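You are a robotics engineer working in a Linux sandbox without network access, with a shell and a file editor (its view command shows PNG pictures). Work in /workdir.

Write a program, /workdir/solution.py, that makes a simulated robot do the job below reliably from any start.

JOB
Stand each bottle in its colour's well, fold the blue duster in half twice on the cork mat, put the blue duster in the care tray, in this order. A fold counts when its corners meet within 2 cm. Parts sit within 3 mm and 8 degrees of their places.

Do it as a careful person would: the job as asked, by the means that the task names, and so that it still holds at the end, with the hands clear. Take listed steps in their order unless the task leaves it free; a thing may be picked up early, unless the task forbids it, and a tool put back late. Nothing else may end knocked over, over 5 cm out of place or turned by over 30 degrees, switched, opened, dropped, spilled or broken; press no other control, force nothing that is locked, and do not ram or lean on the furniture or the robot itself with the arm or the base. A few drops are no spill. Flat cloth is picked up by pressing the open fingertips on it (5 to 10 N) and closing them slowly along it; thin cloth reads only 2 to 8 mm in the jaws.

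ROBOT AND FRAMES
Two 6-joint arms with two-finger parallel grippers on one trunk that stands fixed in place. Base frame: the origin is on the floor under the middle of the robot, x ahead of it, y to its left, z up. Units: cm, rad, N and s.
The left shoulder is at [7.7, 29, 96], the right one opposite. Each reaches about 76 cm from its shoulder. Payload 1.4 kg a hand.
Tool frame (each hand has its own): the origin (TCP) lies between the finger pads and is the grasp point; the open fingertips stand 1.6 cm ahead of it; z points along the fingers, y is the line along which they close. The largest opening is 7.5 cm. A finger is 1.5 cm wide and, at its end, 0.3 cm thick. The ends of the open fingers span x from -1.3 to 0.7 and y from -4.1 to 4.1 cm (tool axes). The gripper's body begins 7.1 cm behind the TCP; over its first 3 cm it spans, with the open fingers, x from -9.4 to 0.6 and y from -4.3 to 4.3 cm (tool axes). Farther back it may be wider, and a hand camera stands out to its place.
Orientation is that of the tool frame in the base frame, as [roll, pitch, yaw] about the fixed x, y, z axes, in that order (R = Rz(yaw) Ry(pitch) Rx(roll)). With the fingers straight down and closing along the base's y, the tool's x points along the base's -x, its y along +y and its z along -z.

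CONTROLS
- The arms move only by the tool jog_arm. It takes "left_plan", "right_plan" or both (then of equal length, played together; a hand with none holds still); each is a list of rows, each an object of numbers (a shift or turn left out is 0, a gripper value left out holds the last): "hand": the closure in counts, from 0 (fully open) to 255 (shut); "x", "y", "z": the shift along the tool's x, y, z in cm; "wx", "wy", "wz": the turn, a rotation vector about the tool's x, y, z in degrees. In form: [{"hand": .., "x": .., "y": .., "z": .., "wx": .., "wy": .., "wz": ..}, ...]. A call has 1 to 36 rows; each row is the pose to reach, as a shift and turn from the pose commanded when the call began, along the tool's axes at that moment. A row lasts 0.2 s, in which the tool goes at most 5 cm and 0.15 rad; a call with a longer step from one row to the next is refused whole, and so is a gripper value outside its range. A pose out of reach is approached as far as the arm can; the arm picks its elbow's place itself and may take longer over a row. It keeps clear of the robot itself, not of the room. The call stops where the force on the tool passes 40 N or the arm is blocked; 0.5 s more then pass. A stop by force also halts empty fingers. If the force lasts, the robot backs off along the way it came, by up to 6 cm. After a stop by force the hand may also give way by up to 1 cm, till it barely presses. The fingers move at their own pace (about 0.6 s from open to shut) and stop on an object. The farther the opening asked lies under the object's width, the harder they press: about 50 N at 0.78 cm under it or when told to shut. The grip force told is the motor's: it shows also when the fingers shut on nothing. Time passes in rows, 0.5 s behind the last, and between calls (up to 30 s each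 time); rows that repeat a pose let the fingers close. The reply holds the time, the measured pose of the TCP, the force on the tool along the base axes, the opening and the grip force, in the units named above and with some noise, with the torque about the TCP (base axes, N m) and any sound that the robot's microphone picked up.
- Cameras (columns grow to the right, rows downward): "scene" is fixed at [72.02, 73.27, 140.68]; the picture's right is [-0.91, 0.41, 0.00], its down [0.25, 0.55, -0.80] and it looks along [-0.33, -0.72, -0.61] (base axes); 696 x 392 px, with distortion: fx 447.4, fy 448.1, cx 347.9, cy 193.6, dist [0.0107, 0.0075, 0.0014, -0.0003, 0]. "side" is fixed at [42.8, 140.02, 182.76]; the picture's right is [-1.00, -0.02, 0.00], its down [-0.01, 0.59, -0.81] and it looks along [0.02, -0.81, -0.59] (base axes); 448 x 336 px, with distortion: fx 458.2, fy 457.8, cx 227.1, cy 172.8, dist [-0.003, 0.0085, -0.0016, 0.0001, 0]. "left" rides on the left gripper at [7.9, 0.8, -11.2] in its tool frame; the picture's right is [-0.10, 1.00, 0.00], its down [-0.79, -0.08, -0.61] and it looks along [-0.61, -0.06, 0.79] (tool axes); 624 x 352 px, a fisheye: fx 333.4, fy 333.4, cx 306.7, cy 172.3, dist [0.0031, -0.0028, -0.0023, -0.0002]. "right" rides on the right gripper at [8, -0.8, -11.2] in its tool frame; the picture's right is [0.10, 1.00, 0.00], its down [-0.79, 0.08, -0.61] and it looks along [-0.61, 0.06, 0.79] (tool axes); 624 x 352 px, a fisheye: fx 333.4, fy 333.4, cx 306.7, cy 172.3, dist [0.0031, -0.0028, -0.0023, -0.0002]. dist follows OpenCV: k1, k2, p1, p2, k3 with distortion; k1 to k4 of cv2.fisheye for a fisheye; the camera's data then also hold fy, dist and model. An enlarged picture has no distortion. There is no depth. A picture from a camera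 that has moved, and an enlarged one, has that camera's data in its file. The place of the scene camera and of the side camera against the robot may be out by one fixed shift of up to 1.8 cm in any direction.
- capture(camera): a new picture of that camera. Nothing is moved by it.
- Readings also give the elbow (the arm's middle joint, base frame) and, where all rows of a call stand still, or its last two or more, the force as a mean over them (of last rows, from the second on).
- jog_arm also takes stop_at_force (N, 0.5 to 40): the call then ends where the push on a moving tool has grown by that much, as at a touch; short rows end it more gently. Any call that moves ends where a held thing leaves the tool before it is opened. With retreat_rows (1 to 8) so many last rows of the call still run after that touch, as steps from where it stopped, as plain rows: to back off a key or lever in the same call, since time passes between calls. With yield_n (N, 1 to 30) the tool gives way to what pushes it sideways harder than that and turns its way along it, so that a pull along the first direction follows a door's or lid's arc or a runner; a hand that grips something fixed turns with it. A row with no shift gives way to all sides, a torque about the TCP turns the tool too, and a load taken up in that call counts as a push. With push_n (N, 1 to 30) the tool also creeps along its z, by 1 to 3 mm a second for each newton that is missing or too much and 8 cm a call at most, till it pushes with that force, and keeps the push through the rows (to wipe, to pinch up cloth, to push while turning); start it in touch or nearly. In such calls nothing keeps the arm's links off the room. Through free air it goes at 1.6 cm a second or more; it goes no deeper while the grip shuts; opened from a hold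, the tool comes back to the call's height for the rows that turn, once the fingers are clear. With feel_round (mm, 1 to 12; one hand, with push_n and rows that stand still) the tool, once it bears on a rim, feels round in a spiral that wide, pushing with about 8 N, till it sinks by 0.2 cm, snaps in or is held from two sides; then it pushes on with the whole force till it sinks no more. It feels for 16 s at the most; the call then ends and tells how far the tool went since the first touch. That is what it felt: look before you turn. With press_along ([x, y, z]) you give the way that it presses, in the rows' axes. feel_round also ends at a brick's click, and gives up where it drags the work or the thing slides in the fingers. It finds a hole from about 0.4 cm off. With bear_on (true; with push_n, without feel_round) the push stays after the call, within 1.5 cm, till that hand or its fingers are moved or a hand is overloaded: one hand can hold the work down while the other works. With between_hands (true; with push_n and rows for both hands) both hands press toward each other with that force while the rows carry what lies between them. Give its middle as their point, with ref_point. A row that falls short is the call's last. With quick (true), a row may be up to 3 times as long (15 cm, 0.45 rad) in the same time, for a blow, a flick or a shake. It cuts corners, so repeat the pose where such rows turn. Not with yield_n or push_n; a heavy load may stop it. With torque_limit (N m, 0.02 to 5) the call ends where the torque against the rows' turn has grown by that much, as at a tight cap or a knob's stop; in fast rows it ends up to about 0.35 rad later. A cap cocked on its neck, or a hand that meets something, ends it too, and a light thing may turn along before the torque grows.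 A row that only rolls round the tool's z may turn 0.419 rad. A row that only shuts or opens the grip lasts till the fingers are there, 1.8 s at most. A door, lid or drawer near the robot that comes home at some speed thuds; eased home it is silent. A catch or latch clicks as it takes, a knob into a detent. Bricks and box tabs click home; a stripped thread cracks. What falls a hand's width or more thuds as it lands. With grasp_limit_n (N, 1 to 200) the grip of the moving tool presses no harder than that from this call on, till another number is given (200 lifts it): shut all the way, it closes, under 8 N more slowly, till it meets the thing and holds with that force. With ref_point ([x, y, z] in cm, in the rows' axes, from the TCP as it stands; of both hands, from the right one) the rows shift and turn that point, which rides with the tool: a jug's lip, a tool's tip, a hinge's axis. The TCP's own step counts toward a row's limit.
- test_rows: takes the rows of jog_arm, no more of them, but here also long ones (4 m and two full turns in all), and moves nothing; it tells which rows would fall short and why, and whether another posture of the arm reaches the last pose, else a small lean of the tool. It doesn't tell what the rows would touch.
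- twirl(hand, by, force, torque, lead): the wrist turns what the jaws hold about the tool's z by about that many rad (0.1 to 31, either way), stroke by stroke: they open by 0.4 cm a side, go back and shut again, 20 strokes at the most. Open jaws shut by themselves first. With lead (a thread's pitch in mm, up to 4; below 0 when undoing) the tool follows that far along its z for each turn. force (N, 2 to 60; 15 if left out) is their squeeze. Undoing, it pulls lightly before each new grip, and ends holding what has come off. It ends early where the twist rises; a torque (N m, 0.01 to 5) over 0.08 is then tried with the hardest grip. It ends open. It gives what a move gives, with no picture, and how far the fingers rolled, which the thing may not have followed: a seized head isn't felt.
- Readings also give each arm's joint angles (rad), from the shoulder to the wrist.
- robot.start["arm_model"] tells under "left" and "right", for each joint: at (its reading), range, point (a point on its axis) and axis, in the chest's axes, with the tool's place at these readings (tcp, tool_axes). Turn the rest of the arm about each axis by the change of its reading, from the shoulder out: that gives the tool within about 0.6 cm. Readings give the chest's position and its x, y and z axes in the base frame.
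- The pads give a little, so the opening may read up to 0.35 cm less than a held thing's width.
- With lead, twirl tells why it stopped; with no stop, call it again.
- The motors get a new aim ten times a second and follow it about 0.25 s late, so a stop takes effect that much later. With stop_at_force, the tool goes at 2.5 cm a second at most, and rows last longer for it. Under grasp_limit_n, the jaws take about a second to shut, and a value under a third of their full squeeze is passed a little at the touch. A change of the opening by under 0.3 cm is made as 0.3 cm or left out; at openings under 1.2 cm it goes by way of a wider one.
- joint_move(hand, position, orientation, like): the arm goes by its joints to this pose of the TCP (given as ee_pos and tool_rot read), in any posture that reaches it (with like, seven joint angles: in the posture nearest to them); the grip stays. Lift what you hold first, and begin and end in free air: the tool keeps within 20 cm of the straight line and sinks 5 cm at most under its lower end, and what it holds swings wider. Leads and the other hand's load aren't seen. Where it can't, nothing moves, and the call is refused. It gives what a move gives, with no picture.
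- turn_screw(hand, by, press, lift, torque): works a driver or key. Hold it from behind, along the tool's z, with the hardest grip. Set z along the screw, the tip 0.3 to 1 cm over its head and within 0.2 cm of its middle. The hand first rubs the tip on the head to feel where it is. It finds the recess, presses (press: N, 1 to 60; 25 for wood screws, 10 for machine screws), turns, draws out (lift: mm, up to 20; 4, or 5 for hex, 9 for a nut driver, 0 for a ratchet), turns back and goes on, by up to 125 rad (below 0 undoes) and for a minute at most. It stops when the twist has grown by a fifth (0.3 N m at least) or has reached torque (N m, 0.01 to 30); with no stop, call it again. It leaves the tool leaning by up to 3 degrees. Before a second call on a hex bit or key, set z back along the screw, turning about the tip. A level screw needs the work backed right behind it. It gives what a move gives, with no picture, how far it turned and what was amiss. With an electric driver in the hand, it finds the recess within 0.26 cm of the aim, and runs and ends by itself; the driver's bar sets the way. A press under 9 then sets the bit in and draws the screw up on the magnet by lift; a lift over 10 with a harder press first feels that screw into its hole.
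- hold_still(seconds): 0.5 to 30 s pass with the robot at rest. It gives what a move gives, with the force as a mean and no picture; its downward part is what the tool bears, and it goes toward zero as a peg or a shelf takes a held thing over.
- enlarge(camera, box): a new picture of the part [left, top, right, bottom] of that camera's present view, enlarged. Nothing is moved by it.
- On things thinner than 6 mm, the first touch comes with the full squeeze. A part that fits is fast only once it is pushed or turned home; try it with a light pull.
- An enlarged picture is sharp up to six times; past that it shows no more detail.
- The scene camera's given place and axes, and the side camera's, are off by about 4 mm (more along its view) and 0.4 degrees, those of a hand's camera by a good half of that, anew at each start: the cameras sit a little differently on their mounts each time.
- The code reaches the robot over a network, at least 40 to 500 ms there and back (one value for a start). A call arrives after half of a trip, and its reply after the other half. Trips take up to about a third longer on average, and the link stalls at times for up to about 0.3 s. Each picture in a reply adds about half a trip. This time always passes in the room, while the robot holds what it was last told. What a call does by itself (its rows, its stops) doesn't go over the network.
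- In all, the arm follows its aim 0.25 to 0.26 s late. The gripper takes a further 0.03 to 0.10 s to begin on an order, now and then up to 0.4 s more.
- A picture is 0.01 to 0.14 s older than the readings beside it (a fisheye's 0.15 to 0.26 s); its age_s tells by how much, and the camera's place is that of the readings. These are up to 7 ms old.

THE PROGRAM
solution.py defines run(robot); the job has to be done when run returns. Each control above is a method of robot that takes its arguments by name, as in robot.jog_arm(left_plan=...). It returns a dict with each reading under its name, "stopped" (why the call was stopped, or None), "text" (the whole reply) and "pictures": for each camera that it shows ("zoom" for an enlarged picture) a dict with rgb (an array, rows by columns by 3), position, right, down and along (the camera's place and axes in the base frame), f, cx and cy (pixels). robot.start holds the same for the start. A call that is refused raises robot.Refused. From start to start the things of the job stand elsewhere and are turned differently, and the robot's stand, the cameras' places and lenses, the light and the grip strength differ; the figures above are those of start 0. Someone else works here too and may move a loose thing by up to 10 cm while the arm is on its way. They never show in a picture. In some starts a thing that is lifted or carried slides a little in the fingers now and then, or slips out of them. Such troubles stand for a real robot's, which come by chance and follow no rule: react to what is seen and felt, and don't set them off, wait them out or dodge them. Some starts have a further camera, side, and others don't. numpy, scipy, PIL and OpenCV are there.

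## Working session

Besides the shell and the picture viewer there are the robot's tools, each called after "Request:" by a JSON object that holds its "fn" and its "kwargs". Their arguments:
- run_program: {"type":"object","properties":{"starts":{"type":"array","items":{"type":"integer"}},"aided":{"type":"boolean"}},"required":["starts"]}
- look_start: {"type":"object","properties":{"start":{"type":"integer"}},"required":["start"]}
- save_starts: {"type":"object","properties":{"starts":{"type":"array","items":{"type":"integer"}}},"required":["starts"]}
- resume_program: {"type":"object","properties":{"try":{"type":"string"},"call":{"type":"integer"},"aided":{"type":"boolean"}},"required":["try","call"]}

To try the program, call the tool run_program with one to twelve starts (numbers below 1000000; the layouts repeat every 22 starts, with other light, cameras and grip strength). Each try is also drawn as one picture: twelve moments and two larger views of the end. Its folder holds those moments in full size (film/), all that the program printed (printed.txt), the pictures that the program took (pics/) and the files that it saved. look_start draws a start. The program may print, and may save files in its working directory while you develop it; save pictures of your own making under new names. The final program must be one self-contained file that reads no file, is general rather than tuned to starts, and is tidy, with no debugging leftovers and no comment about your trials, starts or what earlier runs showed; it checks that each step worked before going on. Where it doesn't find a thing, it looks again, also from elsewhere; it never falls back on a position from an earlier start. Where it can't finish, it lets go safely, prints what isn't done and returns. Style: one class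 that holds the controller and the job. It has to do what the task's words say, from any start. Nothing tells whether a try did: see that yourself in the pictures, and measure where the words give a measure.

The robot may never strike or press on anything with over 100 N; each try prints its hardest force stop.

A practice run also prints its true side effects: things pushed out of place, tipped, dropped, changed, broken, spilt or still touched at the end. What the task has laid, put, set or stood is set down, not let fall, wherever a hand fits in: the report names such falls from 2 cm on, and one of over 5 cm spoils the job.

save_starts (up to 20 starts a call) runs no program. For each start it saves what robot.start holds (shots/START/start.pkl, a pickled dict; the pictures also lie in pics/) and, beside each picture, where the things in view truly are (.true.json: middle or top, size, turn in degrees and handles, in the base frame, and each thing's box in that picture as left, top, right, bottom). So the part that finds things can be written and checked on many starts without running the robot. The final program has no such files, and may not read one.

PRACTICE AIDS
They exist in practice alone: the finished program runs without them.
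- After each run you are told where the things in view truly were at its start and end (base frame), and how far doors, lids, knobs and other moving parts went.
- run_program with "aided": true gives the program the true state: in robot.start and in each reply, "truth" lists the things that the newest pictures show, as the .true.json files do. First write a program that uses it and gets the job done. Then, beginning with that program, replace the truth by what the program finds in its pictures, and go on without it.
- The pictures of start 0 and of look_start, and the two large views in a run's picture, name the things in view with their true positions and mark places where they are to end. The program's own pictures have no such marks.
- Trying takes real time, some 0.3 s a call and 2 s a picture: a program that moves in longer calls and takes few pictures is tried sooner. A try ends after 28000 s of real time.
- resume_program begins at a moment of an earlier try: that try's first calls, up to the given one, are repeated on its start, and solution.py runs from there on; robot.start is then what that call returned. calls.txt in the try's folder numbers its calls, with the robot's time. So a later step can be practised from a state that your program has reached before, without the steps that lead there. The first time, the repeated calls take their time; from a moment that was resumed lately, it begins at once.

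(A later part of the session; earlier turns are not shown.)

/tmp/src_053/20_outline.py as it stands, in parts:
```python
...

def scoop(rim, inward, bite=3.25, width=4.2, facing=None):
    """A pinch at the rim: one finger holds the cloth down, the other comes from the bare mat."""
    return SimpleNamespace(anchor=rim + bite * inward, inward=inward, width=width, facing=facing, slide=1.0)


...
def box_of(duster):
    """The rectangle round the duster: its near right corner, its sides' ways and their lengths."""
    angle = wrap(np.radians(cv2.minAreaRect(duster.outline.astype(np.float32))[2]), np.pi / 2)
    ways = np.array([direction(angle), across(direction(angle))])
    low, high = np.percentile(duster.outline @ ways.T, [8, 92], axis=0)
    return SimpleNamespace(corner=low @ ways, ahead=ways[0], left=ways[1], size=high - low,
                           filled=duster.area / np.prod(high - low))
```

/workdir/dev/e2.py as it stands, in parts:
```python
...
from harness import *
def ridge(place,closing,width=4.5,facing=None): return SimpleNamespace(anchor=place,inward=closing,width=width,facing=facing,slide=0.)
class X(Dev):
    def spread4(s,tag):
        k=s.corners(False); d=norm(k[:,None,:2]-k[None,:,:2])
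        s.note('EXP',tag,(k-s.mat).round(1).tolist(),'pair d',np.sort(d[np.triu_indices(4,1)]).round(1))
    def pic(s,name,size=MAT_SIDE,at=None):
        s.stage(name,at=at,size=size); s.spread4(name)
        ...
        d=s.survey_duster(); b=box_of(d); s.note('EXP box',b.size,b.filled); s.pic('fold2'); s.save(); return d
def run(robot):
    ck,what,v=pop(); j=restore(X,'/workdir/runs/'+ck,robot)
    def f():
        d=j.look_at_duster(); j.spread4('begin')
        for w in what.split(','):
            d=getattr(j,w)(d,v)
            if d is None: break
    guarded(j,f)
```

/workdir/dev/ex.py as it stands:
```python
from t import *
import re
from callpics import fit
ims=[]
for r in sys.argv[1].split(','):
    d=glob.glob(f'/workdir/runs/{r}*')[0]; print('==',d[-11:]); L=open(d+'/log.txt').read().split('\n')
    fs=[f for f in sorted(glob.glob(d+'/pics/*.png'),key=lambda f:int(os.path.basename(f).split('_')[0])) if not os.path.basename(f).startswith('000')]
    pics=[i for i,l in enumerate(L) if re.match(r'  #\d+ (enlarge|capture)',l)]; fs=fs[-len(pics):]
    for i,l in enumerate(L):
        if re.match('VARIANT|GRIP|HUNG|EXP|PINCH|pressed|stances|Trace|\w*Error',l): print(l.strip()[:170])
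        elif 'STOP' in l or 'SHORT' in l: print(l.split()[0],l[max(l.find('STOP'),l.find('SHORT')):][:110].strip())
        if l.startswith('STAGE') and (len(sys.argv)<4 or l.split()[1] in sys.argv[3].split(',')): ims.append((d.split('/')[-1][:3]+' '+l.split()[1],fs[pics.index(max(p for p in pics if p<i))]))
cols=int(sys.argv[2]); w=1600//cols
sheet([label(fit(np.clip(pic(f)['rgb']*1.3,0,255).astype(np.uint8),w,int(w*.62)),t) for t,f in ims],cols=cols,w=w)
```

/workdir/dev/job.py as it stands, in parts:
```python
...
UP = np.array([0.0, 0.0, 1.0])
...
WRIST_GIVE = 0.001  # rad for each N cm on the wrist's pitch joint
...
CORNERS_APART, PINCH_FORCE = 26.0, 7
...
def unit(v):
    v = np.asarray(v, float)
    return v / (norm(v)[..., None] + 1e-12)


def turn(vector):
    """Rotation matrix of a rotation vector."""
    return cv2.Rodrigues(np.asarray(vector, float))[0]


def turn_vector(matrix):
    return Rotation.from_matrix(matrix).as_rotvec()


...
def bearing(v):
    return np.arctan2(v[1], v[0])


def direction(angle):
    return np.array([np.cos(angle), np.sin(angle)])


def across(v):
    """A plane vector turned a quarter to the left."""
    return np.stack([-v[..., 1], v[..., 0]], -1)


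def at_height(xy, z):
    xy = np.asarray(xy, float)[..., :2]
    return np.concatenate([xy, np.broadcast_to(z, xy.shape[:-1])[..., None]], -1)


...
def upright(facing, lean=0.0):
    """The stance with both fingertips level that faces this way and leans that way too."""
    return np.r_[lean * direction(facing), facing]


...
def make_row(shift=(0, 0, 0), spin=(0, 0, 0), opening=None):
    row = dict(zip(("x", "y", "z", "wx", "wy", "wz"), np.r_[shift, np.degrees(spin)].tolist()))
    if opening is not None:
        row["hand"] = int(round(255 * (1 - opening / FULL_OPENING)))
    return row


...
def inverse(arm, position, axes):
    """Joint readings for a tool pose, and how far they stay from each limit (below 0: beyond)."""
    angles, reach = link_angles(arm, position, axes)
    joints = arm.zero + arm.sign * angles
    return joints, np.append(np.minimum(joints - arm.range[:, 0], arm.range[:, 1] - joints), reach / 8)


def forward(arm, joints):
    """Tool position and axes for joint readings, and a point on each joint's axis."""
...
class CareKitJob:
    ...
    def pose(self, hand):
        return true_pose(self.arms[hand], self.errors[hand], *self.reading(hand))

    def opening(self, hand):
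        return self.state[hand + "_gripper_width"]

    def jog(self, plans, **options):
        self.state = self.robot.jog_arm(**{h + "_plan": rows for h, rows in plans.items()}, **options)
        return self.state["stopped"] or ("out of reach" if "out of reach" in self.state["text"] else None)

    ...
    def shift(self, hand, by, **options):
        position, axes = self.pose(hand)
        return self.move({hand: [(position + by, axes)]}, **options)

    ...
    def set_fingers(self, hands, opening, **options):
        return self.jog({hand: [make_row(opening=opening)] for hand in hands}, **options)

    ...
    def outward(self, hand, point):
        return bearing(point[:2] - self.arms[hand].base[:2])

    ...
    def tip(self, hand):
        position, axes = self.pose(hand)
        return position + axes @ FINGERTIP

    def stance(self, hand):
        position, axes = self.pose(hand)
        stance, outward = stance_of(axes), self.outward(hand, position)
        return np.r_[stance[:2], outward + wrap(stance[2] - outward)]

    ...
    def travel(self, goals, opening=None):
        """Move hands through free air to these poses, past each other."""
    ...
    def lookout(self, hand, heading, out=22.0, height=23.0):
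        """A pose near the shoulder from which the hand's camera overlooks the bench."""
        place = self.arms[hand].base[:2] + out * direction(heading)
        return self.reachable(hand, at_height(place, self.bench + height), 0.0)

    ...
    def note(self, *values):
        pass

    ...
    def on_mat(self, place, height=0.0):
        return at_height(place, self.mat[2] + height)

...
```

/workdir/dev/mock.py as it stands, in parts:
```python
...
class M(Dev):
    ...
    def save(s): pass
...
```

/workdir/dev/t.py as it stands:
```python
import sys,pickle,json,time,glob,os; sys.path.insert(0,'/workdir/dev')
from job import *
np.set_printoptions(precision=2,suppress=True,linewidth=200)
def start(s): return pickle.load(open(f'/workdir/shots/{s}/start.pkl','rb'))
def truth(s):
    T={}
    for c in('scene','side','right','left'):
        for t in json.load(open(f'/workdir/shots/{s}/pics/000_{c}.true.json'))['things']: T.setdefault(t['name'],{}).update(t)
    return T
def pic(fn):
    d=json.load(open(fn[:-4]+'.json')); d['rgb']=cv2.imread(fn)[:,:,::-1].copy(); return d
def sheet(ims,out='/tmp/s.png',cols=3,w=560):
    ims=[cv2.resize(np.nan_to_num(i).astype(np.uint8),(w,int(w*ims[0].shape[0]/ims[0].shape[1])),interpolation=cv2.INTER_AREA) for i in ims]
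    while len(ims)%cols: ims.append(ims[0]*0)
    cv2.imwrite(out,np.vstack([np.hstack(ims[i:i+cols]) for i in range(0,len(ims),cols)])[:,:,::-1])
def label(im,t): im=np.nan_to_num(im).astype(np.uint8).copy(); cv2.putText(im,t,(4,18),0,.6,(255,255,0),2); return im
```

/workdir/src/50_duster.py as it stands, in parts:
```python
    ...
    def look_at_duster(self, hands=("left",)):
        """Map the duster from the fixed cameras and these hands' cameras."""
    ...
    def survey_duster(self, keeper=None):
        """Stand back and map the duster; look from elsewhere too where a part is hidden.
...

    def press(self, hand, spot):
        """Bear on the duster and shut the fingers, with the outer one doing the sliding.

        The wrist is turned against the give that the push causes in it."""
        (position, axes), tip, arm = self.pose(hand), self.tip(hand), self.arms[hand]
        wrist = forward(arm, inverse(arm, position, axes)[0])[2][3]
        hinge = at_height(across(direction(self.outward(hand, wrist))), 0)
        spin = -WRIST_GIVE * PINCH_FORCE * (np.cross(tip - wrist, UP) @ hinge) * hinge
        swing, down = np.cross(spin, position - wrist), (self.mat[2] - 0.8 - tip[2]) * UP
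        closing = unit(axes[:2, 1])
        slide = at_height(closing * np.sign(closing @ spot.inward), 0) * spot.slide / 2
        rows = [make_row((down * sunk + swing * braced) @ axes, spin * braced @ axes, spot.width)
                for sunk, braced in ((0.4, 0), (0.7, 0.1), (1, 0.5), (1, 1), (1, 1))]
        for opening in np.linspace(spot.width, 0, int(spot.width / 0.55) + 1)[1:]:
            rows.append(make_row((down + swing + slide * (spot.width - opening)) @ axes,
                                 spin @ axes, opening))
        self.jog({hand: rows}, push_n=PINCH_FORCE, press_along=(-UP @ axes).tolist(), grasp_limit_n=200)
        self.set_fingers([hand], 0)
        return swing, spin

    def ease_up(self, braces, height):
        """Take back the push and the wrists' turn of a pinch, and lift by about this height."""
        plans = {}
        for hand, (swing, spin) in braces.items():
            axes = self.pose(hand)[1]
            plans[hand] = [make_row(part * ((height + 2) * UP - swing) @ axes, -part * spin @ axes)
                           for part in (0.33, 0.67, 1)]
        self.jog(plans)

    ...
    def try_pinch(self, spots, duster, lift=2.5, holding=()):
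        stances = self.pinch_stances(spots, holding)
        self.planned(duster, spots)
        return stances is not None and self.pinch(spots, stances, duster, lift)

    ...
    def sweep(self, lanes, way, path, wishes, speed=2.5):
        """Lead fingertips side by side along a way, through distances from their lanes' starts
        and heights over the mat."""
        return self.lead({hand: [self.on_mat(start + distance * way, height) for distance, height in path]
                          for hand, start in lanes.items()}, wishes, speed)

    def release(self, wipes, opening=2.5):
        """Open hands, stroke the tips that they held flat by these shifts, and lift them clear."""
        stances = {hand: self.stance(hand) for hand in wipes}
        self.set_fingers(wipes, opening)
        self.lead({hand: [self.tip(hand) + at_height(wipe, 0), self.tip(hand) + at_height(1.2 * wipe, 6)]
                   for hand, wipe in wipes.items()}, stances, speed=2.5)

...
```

View /tmp/s.png

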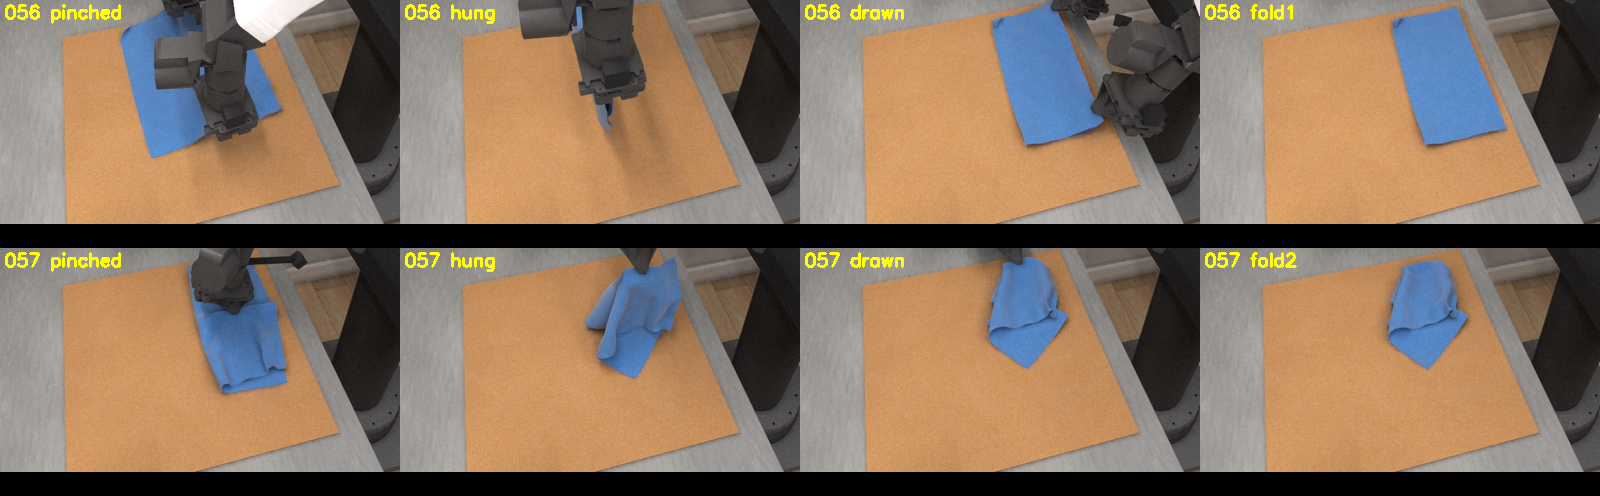

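```bash
cd /workdir; sed -i "s/if re.match('VARIANT/if re.match(r'VARIANT/" dev/ex.py; python3 - <<'E'
import re
p='src/50_duster.py'; s=open(p).read()
a=s.index("    def press(self, hand, spot):"); b=s.index("    def ease_up(")
s=s[:a]+'''    def press(self, hand, spot):
        """Bear on the duster and shut the fingers; in a scoop, the outer one does the sliding
        and is kept lower by the thickness of the layers.

        The wrist is turned against the give that the push causes in it."""
        (position, axes), tip, arm = self.pose(hand), self.tip(hand), self.arms[hand]
        wrist = forward(arm, inverse(arm, position, axes)[0])[2][3]
        hinge = at_height(across(direction(self.outward(hand, wrist))), 0)
        spin = -WRIST_GIVE * PINCH_FORCE * (np.cross(tip - wrist, UP) @ hinge) * hinge
        swing, down = np.cross(spin, position - wrist), (self.mat[2] - 0.8 - tip[2]) * UP
        closing = at_height(unit(axes[:2, 1]) * np.sign(axes[:2, 1] @ spot.inward), 0)

        def row(sunk, braced, opening):
            tilt = turn(np.cross(closing, UP) * np.arcsin(spot.step / max(opening, 2.2)) * min(2 * sunk, 1))
            still = tip + closing * spot.slide * spot.width / 2 + spot.step * UP
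            moved = still - tilt @ (tip - position + closing * spot.slide * opening / 2) - position
            return make_row((moved + down * sunk + swing * braced) @ axes,
                            turn_vector(turn(spin * braced) @ tilt) @ axes, opening)

        rows = [row(sunk, braced, spot.width)
                for sunk, braced in ((0.25, 0), (0.5, 0), (0.75, 0.1), (1, 0.5), (1, 1), (1, 1))]
        rows += [row(1, 1, opening) for opening in np.linspace(spot.width, 0, int(spot.width / 0.55) + 1)[1:]]
        self.jog({hand: rows}, push_n=PINCH_FORCE, press_along=(-UP @ axes).tolist(), grasp_limit_n=200)
        self.set_fingers([hand], 0)
        return swing, spin

'''+s[b:]
open(p,'w').write(s)
p='src/20_outline.py'; s=open(p).read()
s=s.replace("def scoop(rim, inward, bite=3.25, width=4.2, facing=None):","def scoop(rim, inward, bite=3.25, width=4.2, facing=None, step=0.0):").replace("facing=facing, slide=1.0)","facing=facing, slide=1.0, step=step)")
open(p,'w').write(s)
p='dev/e2.py'; s=open(p).read()
s=s.replace("facing=facing,slide=0.)","facing=facing,slide=0.,step=0.)")
s=s.replace("def run(robot):",'''    def page(s,duster,v):
        b=box_of(duster); mid=b.corner+b.ahead*b.size[0]*v.get('part',.5); face=bearing(b.ahead)
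        if not s.try_pinch({'right':scoop(mid,b.left,v.get('bite',3),v.get('width',4.5),face,v.get('step',.4))},duster,1.5): s.note('EXP no pinch'); return
        s.pic('pinched'); lanes={'right':mid+b.left*b.size[1]}; w={'right':np.r_[v.get('lean',-.5)*b.left,face]}
        s.sweep(lanes,-b.left,[(21.5,8),(17,13)],{'right':upright(face)}); s.pic('apex')
        s.sweep(lanes,-b.left,[(12.5,9.5),(8,5.7),v.get('place',(3,3.2))],w); s.pic('placed')
        s.release({'right':4.5*b.left}); s.duster_place=mid+22*b.left
        d=s.survey_duster(); b=box_of(d); s.note('EXP box',b.size,b.filled); s.pic('fold2'); s.save(); return d
    def tent(s,duster,v):
        b=box_of(duster); near=b.corner+b.left*b.size[1]/2; far=near+b.ahead*b.size[0]; face=bearing(b.ahead); bite=v.get('bite',2.5)
        fs=v.get('face',(-1,1))
        if not (s.try_pinch({'right':scoop(near,b.ahead,bite,4,face+fs[1]*np.pi/2,.4)},duster,1.5) and s.try_pinch({'left':scoop(far,-b.ahead,bite,4,face+fs[0]*np.pi/2,.4)},duster,1.5,['right'])): s.note('EXP no pinch'); return
        s.pic('pinched'); lanes={'right':near+(bite-.7)*b.ahead,'left':far-(bite-.7)*b.ahead}
        w={'left':np.r_[-.4*b.ahead,face+fs[0]*np.pi/2],'right':np.r_[.4*b.ahead,face+fs[1]*np.pi/2]}
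        s.sweep(lanes,b.left,[(1,9),(6,17.5)],w,3); s.pic('hung')
        s.sweep(lanes,b.left,[(4,14),(-1,8),(-6,4),(-10,2.8)],{h:w[h]+np.r_[v.get('lean',.4)*b.left,0] for h in w},3); s.pic('drawn')
        s.release({'right':-3*b.ahead,'left':3*b.ahead},3.0); s.duster_place=(near+far)/2-3*b.left
        d=s.survey_duster(); b=box_of(d); s.note('EXP box',b.size,b.filled); s.pic('fold2'); s.save(); return d
def run(robot):''')
open(p,'w').write(s)
E
sh dev/build.sh; cp dev/e2.py solution.py; ls runs/056*/ck*
cat > queue.txt <<'E'
('053_start11/ck181.pkl','page',{})
('053_start11/ck181.pkl','tent',{})
E
```

```text
runs/056_start11/ck179.pkl
```

Request:
{"fn": "resume_program", "kwargs": {"try": "053_start11", "call": 181, "aided": true}}

```text
start 11: the program ran to its end; ended at 319 s after 22 calls; force stops 0; side effects: none; picture: runs/058_start11/film.png
truly, at the start (base frame, cm): polish bottle middle [67.3, -16.8, 79.4], turned 1.0 degrees; fret oil bottle middle [33.9, -12.4, 79.4], turned -151.0 degrees; cleaner bottle middle [40.3, -12.6, 79.4], turned -101.0 degrees; blue duster middle [54.0, 10.0, 76.6], its own corners [[58.5, 11.9, 74.4], [50.7, 18.8, 74.4], [58.8, 12.7, 80.2], [51.2, -2.8, 74.5]], 22% lying open; cork mat top [53.0, 12.5, 74.3], turned -90.0 degrees; care tray top [44.0, -30.0, 74.6], turned -90.0 degrees; care tray middle [47.0, -30.0, 75.5], turned -90.0 degrees
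truly, at the end (base frame, cm): polish bottle middle [58.5, -22.7, 80.0], turned -60.0 degrees; fret oil bottle middle [58.6, -30.0, 80.0], turned 179.0 degrees; cleaner bottle middle [58.6, -37.5, 80.0], turned -150.0 degrees; blue duster middle [43.1, 13.1, 75.2], its own corners [[37.3, 22.2, 74.4], [36.2, 20.5, 75.0], [38.5, 20.1, 76.2], [43.6, 3.0, 74.5]], 29% lying open; cork mat top [53.0, 12.5, 74.3], turned -90.0 degrees; care tray top [44.0, -30.0, 74.6], turned -90.0 degrees; red plug middle [42.0, 44.2, 74.6], turned 90.0 degrees; white plug middle [51.6, 45.0, 74.6], turned 90.0 degrees; yellow plug middle [37.2, 45.2, 74.6], turned 90.0 degrees; green plug middle [46.8, 47.6, 74.6], turned 90.0 degrees
```

Request:
{"fn": "resume_program", "kwargs": {"try": "053_start11", "call": 181, "aided": true}}

```text
start 11: the program ran to its end; ended at 312 s after 13 calls; force stops 0; side effects: ck cloth is still touched; picture: runs/059_start11/film.png
truly, at the start (base frame, cm): polish bottle middle [67.3, -16.8, 79.4], turned 1.0 degrees; fret oil bottle middle [33.9, -12.4, 79.4], turned -151.0 degrees; cleaner bottle middle [40.3, -12.6, 79.4], turned -101.0 degrees; blue duster middle [54.0, 10.0, 76.6], its own corners [[58.5, 11.9, 74.4], [50.7, 18.8, 74.4], [58.8, 12.7, 80.2], [51.2, -2.8, 74.5]], 22% lying open; cork mat top [53.0, 12.5, 74.3], turned -90.0 degrees; care tray top [44.0, -30.0, 74.6], turned -90.0 degrees; care tray middle [47.0, -30.0, 75.5], turned -90.0 degrees
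truly, at the end (base frame, cm): polish bottle middle [58.5, -22.7, 80.0], turned -60.0 degrees; fret oil bottle middle [58.6, -30.0, 80.0], turned 179.0 degrees; cleaner bottle middle [58.6, -37.5, 80.0], turned -150.0 degrees; blue duster middle [42.4, 8.3, 74.7], its own corners [[36.9, 23.3, 74.4], [35.5, 22.0, 74.9], [34.5, -5.5, 75.9], [35.9, -5.3, 75.1]], 49% lying open; cork mat top [53.0, 12.5, 74.3], turned -90.0 degrees; care tray top [44.0, -30.0, 74.6], turned -90.0 degrees; red plug middle [42.0, 44.2, 74.6], turned 90.0 degrees; yellow plug middle [37.2, 45.2, 74.6], turned 90.0 degrees; white plug middle [51.6, 45.0, 74.6], turned 90.0 degrees; care tray middle [47.0, -30.0, 75.5], turned -90.0 degrees; green plug middle [46.8, 47.6, 74.6], turned 90.0 degrees
```

```bash
cd /workdir; python3 dev/ex.py 058,059 4
```

```text
== 058_start11
EXP begin ((-16.10, 10.80, 0.10), (-16.00, 10.30, 0.90), (-18.00, -18.20, 1.90), (-16.80, -17.70, 1.00)) pair d [ 0.5  1.3 28.  28.5 28.6 29.1]
stances {right: [ 0.  0. -2.]} 0.00 -2.39
pressed right [0.21 0.19 0.01]
PINCH True right w0.18
EXP pinched ((-15.70, 9.70, 0.10), (-16.30, 8.20, 1.10), (-15.40, -20.60, 0.40), (-16.60, -18.40, 0.50)) pair d [ 1.6  2.5 26.6 28.1 28.8 30.3]
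EXP apex ((-15.70, 9.70, 0.10), (-16.40, 8.10, 1.20), (-15.80, -7.80, 10.50), (-9.00, -13.20, 0.10)) pair d [ 1.7  8.7 15.9 17.5 22.5 23.9]
EXP placed ((-15.70, 9.70, 0.10), (-16.90, 8.00, 0.70), (-14.80, 6.40, 2.00), (-9.30, -8.60, 0.30)) pair d [ 2.1  2.6  3.4 16.  18.3 19.4]
#198 SHORT right(row 4: the arm would meet the other arm; short by 0.5 cm and 0.0 rad)
#199 SHORT right(row 1: the arm would meet the other arm; short by 3.1 cm and 0.052 rad)
EXP box [14.48 18.97] 0.91
EXP fold2 ((-15.70, 9.70, 0.10), (-16.80, 8.00, 0.70), (-14.50, 7.60, 1.90), (-9.40, -9.50, 0.20)) pair d [ 2.   2.3  2.4 17.8 19.  20.2]
== 059_start11
EXP begin ((-16.10, 10.80, 0.10), (-16.00, 10.30, 0.90), (-18.00, -18.20, 1.90), (-16.80, -17.70, 1.00)) pair d [ 0.5  1.3 28.  28.5 28.6 29.1]
stances {right: [ 0.  6. 88.]} 0.00 87.61
pressed right [-1.25  0.09 -0.  ]
PINCH True right w0.18
stances {right: [ 27.  12. 104.], left: [ -0.  -2. -89.]} 0.06 -92.39
#193 SHORT left (row 3: the arm would meet the other arm; short by 2.3 cm and 0.017 rad)
PINCH False left w3.96
EXP no pinch
```

View /tmp/s.png

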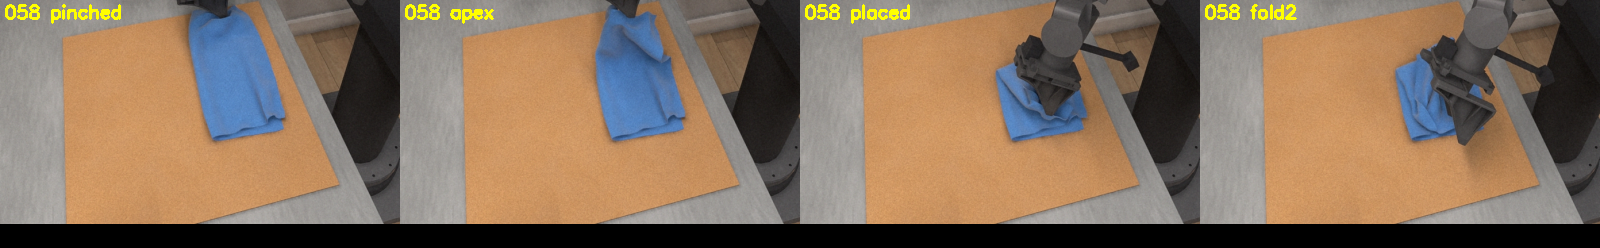

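```bash
cd /workdir; python3 - <<'E'
p='dev/e2.py'; s=open(p).read()
s=s.replace("def run(robot):",'''    def slow(s,duster,v):
        b=box_of(duster); mid=b.corner+b.ahead*v.get('x',1.3); face=bearing(b.ahead); h='right'
        spot=scoop(mid,b.left,v.get('bite',3),v.get('width',4.5),face,v.get('step',0))
        def shot(tag):
            time.sleep(.35); s.robot.enlarge(camera=h,box=[176,70,436,216]); s.note('STAGE',tag); s.spread4(tag); s.note('EXP tip',s.tip(h)-s.on_mat(spot.anchor),np.degrees(s.stance(h)),s.opening(h),s.state['right_contact_force'])
        jog=s.jog
        def slowjog(plans,**o):
            if 'push_n' not in o: return jog(plans,**o)
            rows=plans[h]; o['push_n']=v.get('push',7); vec=lambda r:np.array([r[k] for k in('x','y','z','wx','wy','wz')]); base=np.zeros(6); cuts=[0,6,9,11,len(rows)]
            for a,c in zip(cuts,cuts[1:]):
                jog({h:[dict(zip(('x','y','z','wx','wy','wz'),(vec(r)-base).tolist()),hand=r['hand']) for r in rows[a:c]]},bear_on=True,**o); base=vec(rows[c-1]); shot('row%d'%c)
        s.jog=slowjog; s.try_pinch({h:spot},duster,1.5); shot('lifted'); s.shift(h,5*UP); shot('high')
def run(robot):''')
open(p,'w').write(s)
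E
cp dev/e2.py solution.py
cat > queue.txt <<'E'
('053_start11/ck181.pkl','slow',{})
('053_start11/ck181.pkl','slow',{'step':.5})
E
```

```text
(no output)
```

Request:
{"fn": "resume_program", "kwargs": {"try": "053_start11", "call": 181, "aided": true}}

```text
start 11: the program ran to its end; ended at 314 s after 20 calls; force stops 0; side effects: ck cloth is still touched; picture: runs/060_start11/film.png
truly, at the start (base frame, cm): polish bottle middle [67.3, -16.8, 79.4], turned 1.0 degrees; fret oil bottle middle [33.9, -12.4, 79.4], turned -151.0 degrees; cleaner bottle middle [40.3, -12.6, 79.4], turned -101.0 degrees; blue duster middle [54.0, 10.0, 76.6], its own corners [[58.5, 11.9, 74.4], [50.7, 18.8, 74.4], [58.8, 12.7, 80.2], [51.2, -2.8, 74.5]], 22% lying open; cork mat top [53.0, 12.5, 74.3], turned -90.0 degrees; care tray top [44.0, -30.0, 74.6], turned -90.0 degrees; care tray middle [47.0, -30.0, 75.5], turned -90.0 degrees
truly, at the end (base frame, cm): polish bottle middle [58.5, -22.7, 80.0], turned -60.0 degrees; fret oil bottle middle [58.6, -30.0, 80.0], turned 179.0 degrees; cleaner bottle middle [58.6, -37.5, 80.0], turned -150.0 degrees; blue duster middle [42.3, 8.5, 75.3], its own corners [[36.9, 23.3, 74.4], [35.8, 22.5, 74.9], [35.9, -2.6, 83.1], [36.7, -4.8, 75.4]], 50% lying open; cork mat top [53.0, 12.5, 74.3], turned -90.0 degrees; care tray top [44.0, -30.0, 74.6], turned -90.0 degrees; care tray middle [47.0, -30.0, 75.5], turned -90.0 degrees; yellow plug middle [37.2, 45.2, 74.6], turned 90.0 degrees; red plug middle [42.0, 44.2, 74.6], turned 90.0 degrees
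```

Request:
{"fn": "resume_program", "kwargs": {"try": "053_start11", "call": 181, "aided": true}}

```text
start 11: the program ran to its end; ended at 313 s after 20 calls; force stops 0; side effects: ck cloth is still touched; picture: runs/061_start11/film.png
truly, at the start (base frame, cm): polish bottle middle [67.3, -16.8, 79.4], turned 1.0 degrees; fret oil bottle middle [33.9, -12.4, 79.4], turned -151.0 degrees; cleaner bottle middle [40.3, -12.6, 79.4], turned -101.0 degrees; blue duster middle [54.0, 10.0, 76.6], its own corners [[58.5, 11.9, 74.4], [50.7, 18.8, 74.4], [58.8, 12.7, 80.2], [51.2, -2.8, 74.5]], 22% lying open; cork mat top [53.0, 12.5, 74.3], turned -90.0 degrees; care tray top [44.0, -30.0, 74.6], turned -90.0 degrees; care tray middle [47.0, -30.0, 75.5], turned -90.0 degrees
truly, at the end (base frame, cm): polish bottle middle [58.5, -22.7, 80.0], turned -60.0 degrees; fret oil bottle middle [58.6, -30.0, 80.0], turned 179.0 degrees; cleaner bottle middle [58.6, -37.5, 80.0], turned -150.0 degrees; blue duster middle [41.8, 8.3, 75.8], its own corners [[37.1, 23.4, 74.4], [36.1, 22.5, 74.9], [35.8, -3.0, 84.0], [36.3, -2.7, 82.4]], 46% lying open; cork mat top [53.0, 12.5, 74.3], turned -90.0 degrees; care tray top [44.0, -30.0, 74.6], turned -90.0 degrees; care tray middle [47.0, -30.0, 75.5], turned -90.0 degrees; yellow plug middle [37.2, 45.2, 74.6], turned 90.0 degrees; red plug middle [42.0, 44.2, 74.6], turned 90.0 degrees
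```

```bash
cd /workdir; python3 dev/ex.py 060,061 3 | cut -c1-130
```

```text
== 060_start11
EXP begin ((-16.10, 10.80, 0.10), (-16.00, 10.30, 0.90), (-18.00, -18.20, 1.90), (-16.80, -17.70, 1.00)) pair d [ 0.5  1.3 28.  28
stances {right: [ 0.  0. -2.]} 0.00 -2.39
EXP row6 ((-16.10, 10.80, 0.10), (-16.00, 10.30, 0.90), (-17.90, -17.90, 2.00), (-16.80, -17.70, 1.00)) pair d [ 0.5  1.1 28.  28.
EXP tip [-0.09 -1.19  0.05] [-0.45  0.43 -1.83] 4.48 (0.10, -2.10, 9.30)
EXP row9 ((-16.10, 10.80, 0.10), (-16.00, 10.30, 0.90), (-17.80, -17.20, 2.40), (-16.50, -17.20, 1.10)) pair d [ 0.5  1.3 27.5 27.
EXP tip [ 0.02 -0.46  0.06] [-0.27  0.93 -2.22] 2.81 (-0.20, -2.10, 9.40)
EXP row11 ((-16.10, 10.80, 0.10), (-16.00, 10.30, 0.80), (-16.70, -16.60, 2.40), (-15.80, -16.50, 0.20)) pair d [ 0.5  0.9 26.8 26
EXP tip [0.04 0.05 0.09] [-0.48  0.22 -2.06] 1.66 (-0.40, -1.90, 7.70)
EXP row14 ((-16.10, 10.80, 0.10), (-16.10, 10.20, 0.80), (-16.60, -15.40, 2.40), (-16.10, -16.90, 1.00)) pair d [ 0.6  1.6 25.6 26
EXP tip [0.08 0.56 0.08] [-0.17 -0.32 -2.12] 0.48 (-1.40, -3.20, 7.60)
pressed right [0.09 0.57 0.08]
PINCH True right w0.18
EXP lifted ((-16.10, 10.80, 0.10), (-16.10, 10.20, 0.80), (-17.20, -15.10, 3.90), (-16.30, -17.30, 1.10)) pair d [ 0.6  2.4 25.3 2
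EXP tip [-0.43  0.86  1.7 ] [-0.58 -0.43 -2.01] 0.18 (-0.90, 0.40, -0.50)
EXP high ((-16.10, 10.80, 0.10), (-17.20, 10.00, 0.60), (-17.10, -15.10, 8.80), (-16.30, -17.30, 1.10)) pair d [ 1.4  2.3 25.1 25.
EXP tip [-0.39  0.89  6.66] [-0.68 -0.36 -2.01] 0.18 (-0.30, 0.80, -0.30)
== 061_start11
EXP begin ((-16.10, 10.80, 0.10), (-16.00, 10.30, 0.90), (-18.00, -18.20, 1.90), (-16.80, -17.70, 1.00)) pair d [ 0.5  1.3 28.  28
stances {right: [ 0.  0. -2.]} 0.00 -2.39
EXP row6 ((-16.10, 10.80, 0.10), (-15.90, 10.30, 0.90), (-18.10, -18.30, 1.80), (-16.90, -17.80, 1.00)) pair d [ 0.5  1.3 28.1 28.
EXP tip [-0.32 -0.97  0.19] [-0.15  6.63 -2.58] 4.51 (0.00, -0.60, 8.80)
EXP row9 ((-16.10, 10.80, 0.10), (-16.20, 10.20, 0.80), (-18.10, -18.50, 1.80), (-17.10, -18.10, 0.80)) pair d [ 0.6  1.1 28.3 28.
EXP tip [-0.37 -1.25  0.17] [-0.22  8.26 -2.69] 2.85 (-0.20, -2.80, 8.90)
EXP row11 ((-16.10, 10.80, 0.10), (-16.80, 9.90, 0.70), (-17.90, -17.60, 2.20), (-17.00, -17.80, 0.80)) pair d [ 0.9  1.1 27.5 27.
EXP tip [-0.26 -1.09  0.14] [-0.17 10.91 -2.86] 1.44 (0.30, -3.70, 7.40)
EXP row14 ((-16.10, 10.80, 0.10), (-16.80, 9.90, 0.80), (-16.30, -15.40, 2.70), (-15.70, -15.10, 1.10)) pair d [ 0.7  1.1 25.  25.
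EXP tip [0.62 1.2  0.14] [ 1.76 14.02 -2.18] 0.18 (-0.80, -1.50, 2.50)
pressed right [0.67 1.35 0.11]
PINCH True right w0.18
EXP lifted ((-16.10, 10.80, 0.10), (-16.80, 9.90, 0.90), (-17.20, -15.50, 4.50), (-16.70, -15.20, 2.90)) pair d [ 0.6  1.1 25.1 25
EXP tip [-0.34  1.13  2.05] [ 0.4  13.   -2.19] 0.18 (-0.10, -1.30, -0.30)
EXP high ((-15.90, 10.90, 0.10), (-16.90, 10.00, 0.60), (-17.20, -15.50, 9.70), (-16.70, -15.20, 8.10)) pair d [ 0.6  1.3 25.2 25.
EXP tip [-0.24  1.14  7.24] [ 0.43 13.01 -2.24] 0.18 (0.00, -0.70, -0.60)
```

View /tmp/s.png

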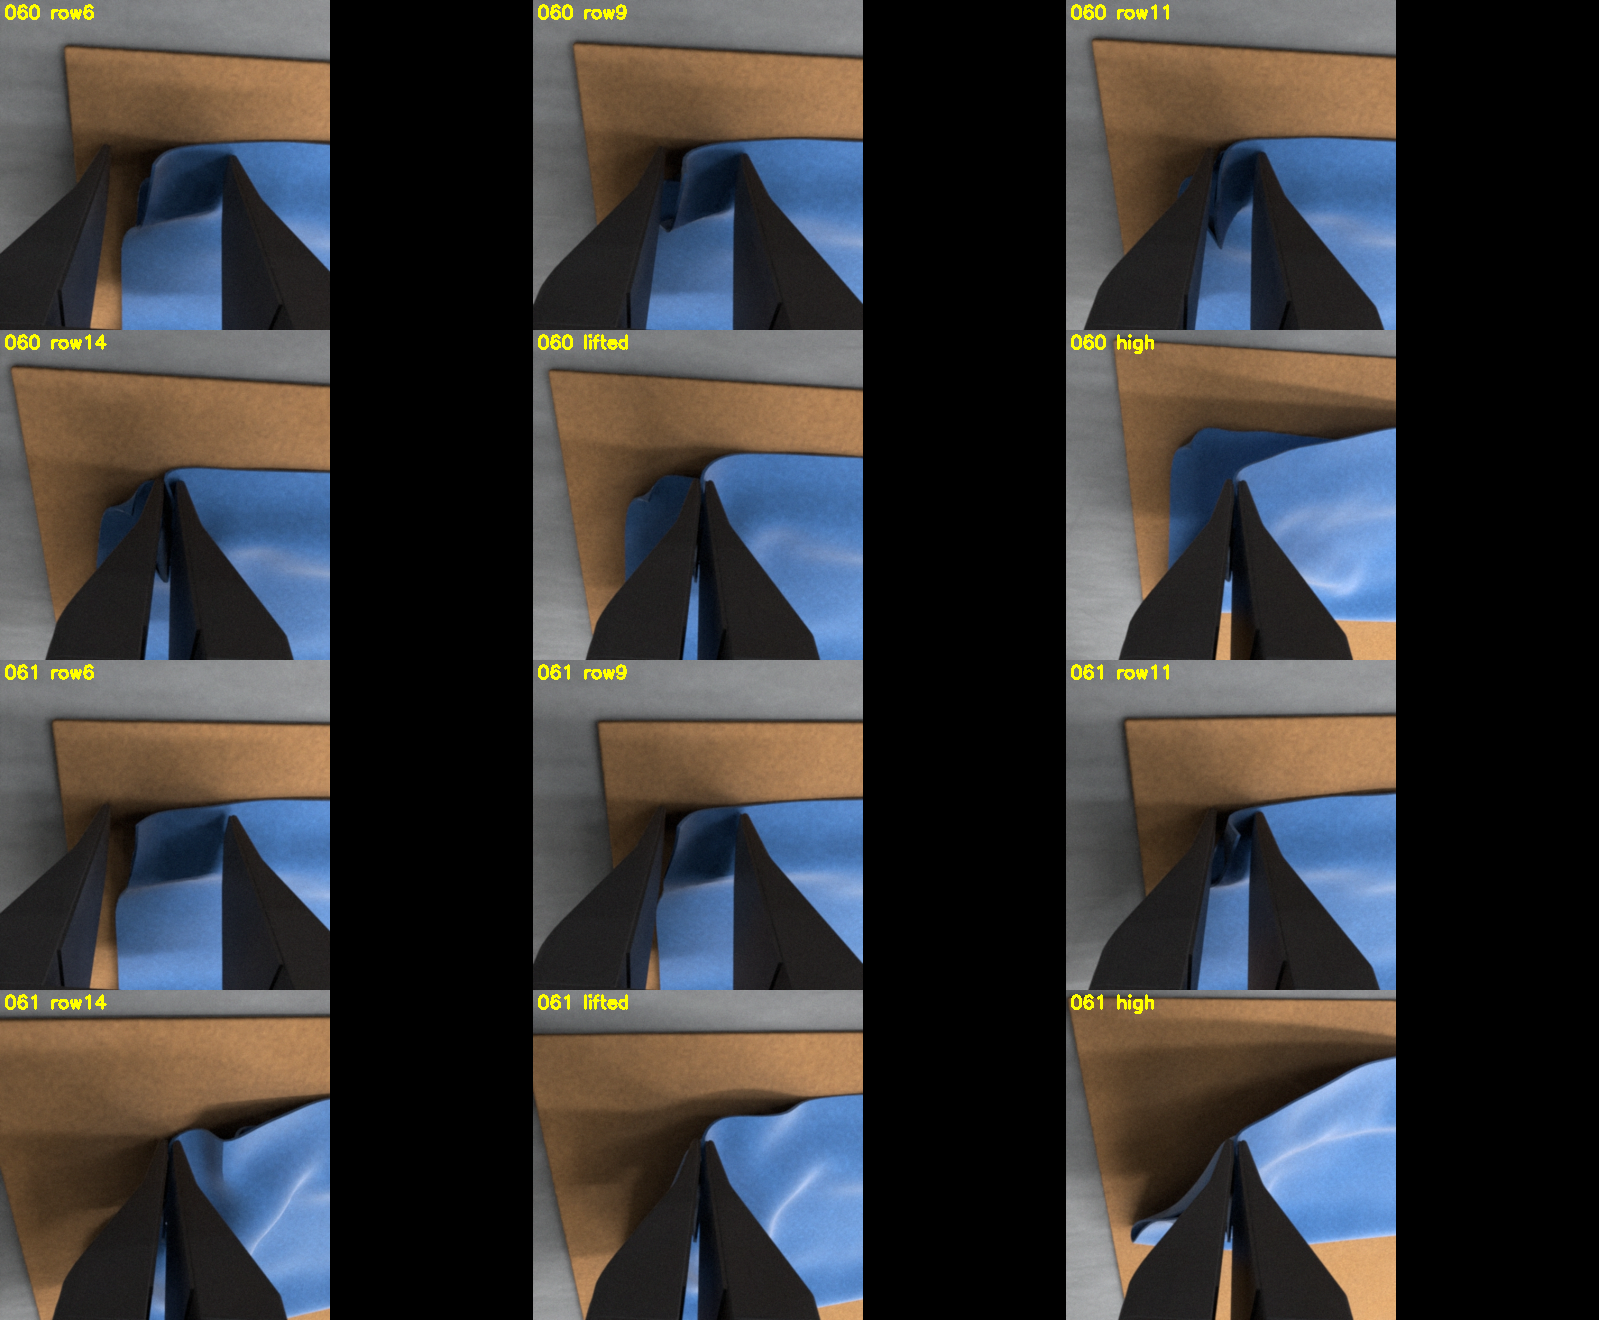

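```bash
cd /workdir; python3 - <<'E'
p='src/50_duster.py'; s=open(p).read()
s=s.replace("""        def row(sunk, braced, opening):""","""        def row(sunk, braced, opening, led=0.0):""")
s=s.replace("still = tip + closing * spot.slide * spot.width / 2 + spot.step * UP","still = tip + closing * (spot.slide * spot.width / 2 + led * spot.lead) + spot.step * UP")
s=s.replace("rows += [row(1, 1, opening) for","rows += [row(1, 1, spot.width, led) for led in (0.5, 1)]\n        rows += [row(1, 1, opening, 1) for")
s=s.replace("push_n=PINCH_FORCE,","push_n=spot.push,").replace("-WRIST_GIVE * PINCH_FORCE","-WRIST_GIVE * spot.push")
s=s.replace("        return swing, spin\n","        return swing + closing * spot.lead, spin\n")
open(p,'w').write(s)
p='src/20_outline.py'; s=open(p).read()
s=s.replace("facing=None, step=0.0):","facing=None, step=0.0, lead=0.0, push=PINCH_FORCE):").replace("slide=1.0, step=step)","slide=1.0, step=step, lead=lead, push=push)")
open(p,'w').write(s)
p='dev/e2.py'; s=open(p).read()
s=s.replace("slide=0.,step=0.)","slide=0.,step=0.,lead=0.,push=7)")
s=s.replace("def run(robot):",'''    def two(s,duster,v):
        b=box_of(duster); face=bearing(b.ahead); mid=b.corner+b.ahead*b.size[0]*v.get('part',.35)
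        for h,rim,inw in(('right',mid,b.left),('left',mid+b.left*b.size[1],-b.left)):
            if h=='left':
                s.travel({'right':s.lookout('right',.1)},7.5); duster=s.look_at_duster(); b=box_of(duster); rim=b.corner+b.ahead*b.size[0]*v.get('part',.35)+b.left*b.size[1]
            spot=scoop(rim,inw,v.get('bite',3.3),v.get('width',4.5),face,v.get('step',.3),v.get('lead',1.2),v.get('push',5))
            def shot(tag):
                time.sleep(.35); s.robot.enlarge(camera=h,box=[150,60,460,234]); s.note('STAGE',tag+h); s.note('EXP',tag,h,'tip',s.tip(h)-s.on_mat(spot.anchor),np.degrees(s.stance(h)),s.opening(h))
            s.try_pinch({h:spot},duster,0.5); shot('lifted'); s.shift(h,6*UP); shot('high'); s.spread4('high'); s.shift(h,-6*UP); s.release({h:0*inw},4.5)
def run(robot):''')
open(p,'w').write(s)
E
sh dev/build.sh; cp dev/e2.py solution.py
cat > queue.txt <<'E'
('053_start11/ck181.pkl','two',{})
('053_start11/ck181.pkl','two',{'step':.5,'lead':1.8})
('053_start11/ck181.pkl','two',{'step':.22,'lead':1.5,'push':11})
E
```

```text
(no output)
```

Request:
{"fn": "resume_program", "kwargs": {"try": "053_start11", "call": 181, "aided": true}}

```text
start 11: the program ran to its end; ended at 335 s after 33 calls; force stops 0; side effects: none; picture: runs/062_start11/film.png
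truly, at the start (base frame, cm): polish bottle middle [67.3, -16.8, 79.4], turned 1.0 degrees; fret oil bottle middle [33.9, -12.4, 79.4], turned -151.0 degrees; cleaner bottle middle [40.3, -12.6, 79.4], turned -101.0 degrees; blue duster middle [54.0, 10.0, 76.6], its own corners [[58.5, 11.9, 74.4], [50.7, 18.8, 74.4], [58.8, 12.7, 80.2], [51.2, -2.8, 74.5]], 22% lying open; cork mat top [53.0, 12.5, 74.3], turned -90.0 degrees; care tray top [44.0, -30.0, 74.6], turned -90.0 degrees; care tray middle [47.0, -30.0, 75.5], turned -90.0 degrees
truly, at the end (base frame, cm): polish bottle middle [58.5, -22.7, 80.0], turned -60.0 degrees; fret oil bottle middle [58.6, -30.0, 80.0], turned 179.0 degrees; cleaner bottle middle [58.6, -37.5, 80.0], turned -150.0 degrees; blue duster middle [41.2, 7.6, 74.8], its own corners [[35.9, 22.4, 76.0], [35.1, 20.9, 75.4], [34.6, -7.3, 75.8], [36.2, -5.7, 74.4]], 48% lying open; cork mat top [53.0, 12.5, 74.3], turned -90.0 degrees; care tray top [44.0, -30.0, 74.6], turned -90.0 degrees; red plug middle [42.0, 44.2, 74.6], turned 90.0 degrees; yellow plug middle [37.2, 45.2, 74.6], turned 90.0 degrees; white plug middle [51.6, 45.0, 74.6], turned 90.0 degrees; green plug middle [46.8, 47.6, 74.6], turned 90.0 degrees; care tray middle [47.0, -30.0, 75.5], turned -90.0 degrees
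```

Request:
{"fn": "resume_program", "kwargs": {"try": "053_start11", "call": 181, "aided": true}}

```text
start 11: the program ran to its end; ended at 335 s after 33 calls; force stops 0; side effects: none; picture: runs/063_start11/film.png
truly, at the start (base frame, cm): polish bottle middle [67.3, -16.8, 79.4], turned 1.0 degrees; fret oil bottle middle [33.9, -12.4, 79.4], turned -151.0 degrees; cleaner bottle middle [40.3, -12.6, 79.4], turned -101.0 degrees; blue duster middle [54.0, 10.0, 76.6], its own corners [[58.5, 11.9, 74.4], [50.7, 18.8, 74.4], [58.8, 12.7, 80.2], [51.2, -2.8, 74.5]], 22% lying open; cork mat top [53.0, 12.5, 74.3], turned -90.0 degrees; care tray top [44.0, -30.0, 74.6], turned -90.0 degrees; care tray middle [47.0, -30.0, 75.5], turned -90.0 degrees
truly, at the end (base frame, cm): polish bottle middle [58.5, -22.7, 80.0], turned -60.0 degrees; fret oil bottle middle [58.6, -30.0, 80.0], turned 179.0 degrees; cleaner bottle middle [58.6, -37.5, 80.0], turned -150.0 degrees; blue duster middle [40.6, 9.0, 74.8], its own corners [[36.4, 24.4, 74.5], [35.2, 22.7, 74.9], [33.4, -5.9, 75.0], [35.3, -3.8, 74.4]], 49% lying open; cork mat top [53.0, 12.5, 74.3], turned -90.0 degrees; care tray top [44.0, -30.0, 74.6], turned -90.0 degrees; red plug middle [42.0, 44.2, 74.6], turned 90.0 degrees; yellow plug middle [37.2, 45.2, 74.6], turned 90.0 degrees; white plug middle [51.6, 45.0, 74.6], turned 90.0 degrees; green plug middle [46.8, 47.6, 74.6], turned 90.0 degrees; care tray middle [47.0, -30.0, 75.5], turned -90.0 degrees
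```

Request:
{"fn": "resume_program", "kwargs": {"try": "053_start11", "call": 181, "aided": true}}

```text
start 11: the program ran to its end; ended at 335 s after 33 calls; force stops 0; side effects: none; picture: runs/064_start11/film.png
truly, at the start (base frame, cm): polish bottle middle [67.3, -16.8, 79.4], turned 1.0 degrees; fret oil bottle middle [33.9, -12.4, 79.4], turned -151.0 degrees; cleaner bottle middle [40.3, -12.6, 79.4], turned -101.0 degrees; blue duster middle [54.0, 10.0, 76.6], its own corners [[58.5, 11.9, 74.4], [50.7, 18.8, 74.4], [58.8, 12.7, 80.2], [51.2, -2.8, 74.5]], 22% lying open; cork mat top [53.0, 12.5, 74.3], turned -90.0 degrees; care tray top [44.0, -30.0, 74.6], turned -90.0 degrees; care tray middle [47.0, -30.0, 75.5], turned -90.0 degrees
truly, at the end (base frame, cm): polish bottle middle [58.5, -22.7, 80.0], turned -60.0 degrees; fret oil bottle middle [58.6, -30.0, 80.0], turned 179.0 degrees; cleaner bottle middle [58.6, -37.5, 80.0], turned -150.0 degrees; blue duster middle [41.0, 8.3, 74.8], its own corners [[38.1, 22.7, 75.0], [36.4, 21.3, 74.7], [32.8, -5.8, 75.1], [35.5, -4.2, 75.2]], 49% lying open; cork mat top [53.0, 12.5, 74.3], turned -90.0 degrees; care tray top [44.0, -30.0, 74.6], turned -90.0 degrees; red plug middle [42.0, 44.2, 74.6], turned 90.0 degrees; yellow plug middle [37.2, 45.2, 74.6], turned 90.0 degrees; white plug middle [51.6, 45.0, 74.6], turned 90.0 degrees; green plug middle [46.8, 47.6, 74.6], turned 90.0 degrees; care tray middle [47.0, -30.0, 75.5], turned -90.0 degrees
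```

```bash
cd /workdir; sed -i 's/^cols=int(sys.argv\[2\]); w=1600\/\/cols/cols=int(sys.argv[2]); w=1400\/\/cols; asp=float(os.environ.get("A",.62))/; s/int(w\*.62)/int(w*asp)/' dev/ex.py; A=1 python3 dev/ex.py 062,063,064 4 | grep -v "stances\|begin\|PINCH" | cut -c1-110
```

```text
== 062_start11
pressed right [0.56 1.01 0.08]
EXP lifted right tip [-0.04  0.25  1.11] [ 0.06  7.44 -2.01] 0.22
EXP high right tip [-0.17  0.21  7.17] [-0.17  7.4  -2.02] 0.22
EXP high ((-15.80, 9.40, 0.10), (-16.90, 7.80, 1.10), (-17.90, -15.00, 10.50), (-15.90, -17.00, 7.60)) pair d 
pressed left [ 0.41 -0.43  0.36]
EXP lifted left tip [-0.36  0.32  1.55] [-0.76 -7.27 -2.01] 0.22
EXP high left tip [-0.43  0.32  7.51] [-0.93 -7.25 -2.  ] 0.22
EXP high ((-14.20, 5.50, 9.70), (-16.90, 3.60, 9.70), (-18.40, -19.80, 1.50), (-16.80, -18.10, 0.10)) pair d [
== 063_start11
pressed right [0.67 1.59 0.04]
EXP lifted right tip [0.01 0.41 1.5 ] [ 0.1  12.87 -2.51] 0.22
EXP high right tip [-0.21  0.2   7.53] [-0.17 12.72 -2.54] 0.22
EXP high ((-15.40, 11.10, 0.10), (-17.70, 9.10, 0.60), (-18.40, -15.90, 9.40), (-16.80, -16.80, 6.50)) pair d 
pressed left [ 0.52 -1.34  0.29]
EXP lifted left tip [-0.38  0.11  1.72] [ -1.96 -13.11  -2.2 ] 0.22
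EXP high left tip [-0.34  0.16  7.79] [ -1.85 -13.12  -2.21] 0.22
EXP high ((-14.80, 8.00, 10.00), (-16.60, 5.30, 10.50), (-19.60, -18.30, 0.70), (-17.70, -16.30, 0.10)) pair d
== 064_start11
pressed right [ 0.88  1.38 -0.02]
EXP lifted right tip [0.37 0.62 0.2 ] [ 0.82  6.19 -2.2 ] 0.22
EXP high right tip [-0.1   0.4   5.92] [-0.29  5.56 -2.16] 0.22
EXP high ((-15.90, 9.70, 0.10), (-16.30, 8.80, 0.90), (-17.80, -13.70, 9.00), (-15.80, -16.70, 6.60)) pair d [
pressed left [ 0.41 -0.63  0.18]
EXP lifted left tip [-0.45  0.16  0.56] [-1.26 -5.77 -2.1 ] 0.30
EXP high left tip [-0.48  0.05  6.6 ] [-1.34 -5.76 -2.21] 0.30
EXP high ((-14.60, 6.90, 7.70), (-15.50, 7.90, 7.60), (-20.50, -17.90, 0.80), (-17.60, -16.40, 1.00)) pair d [
```

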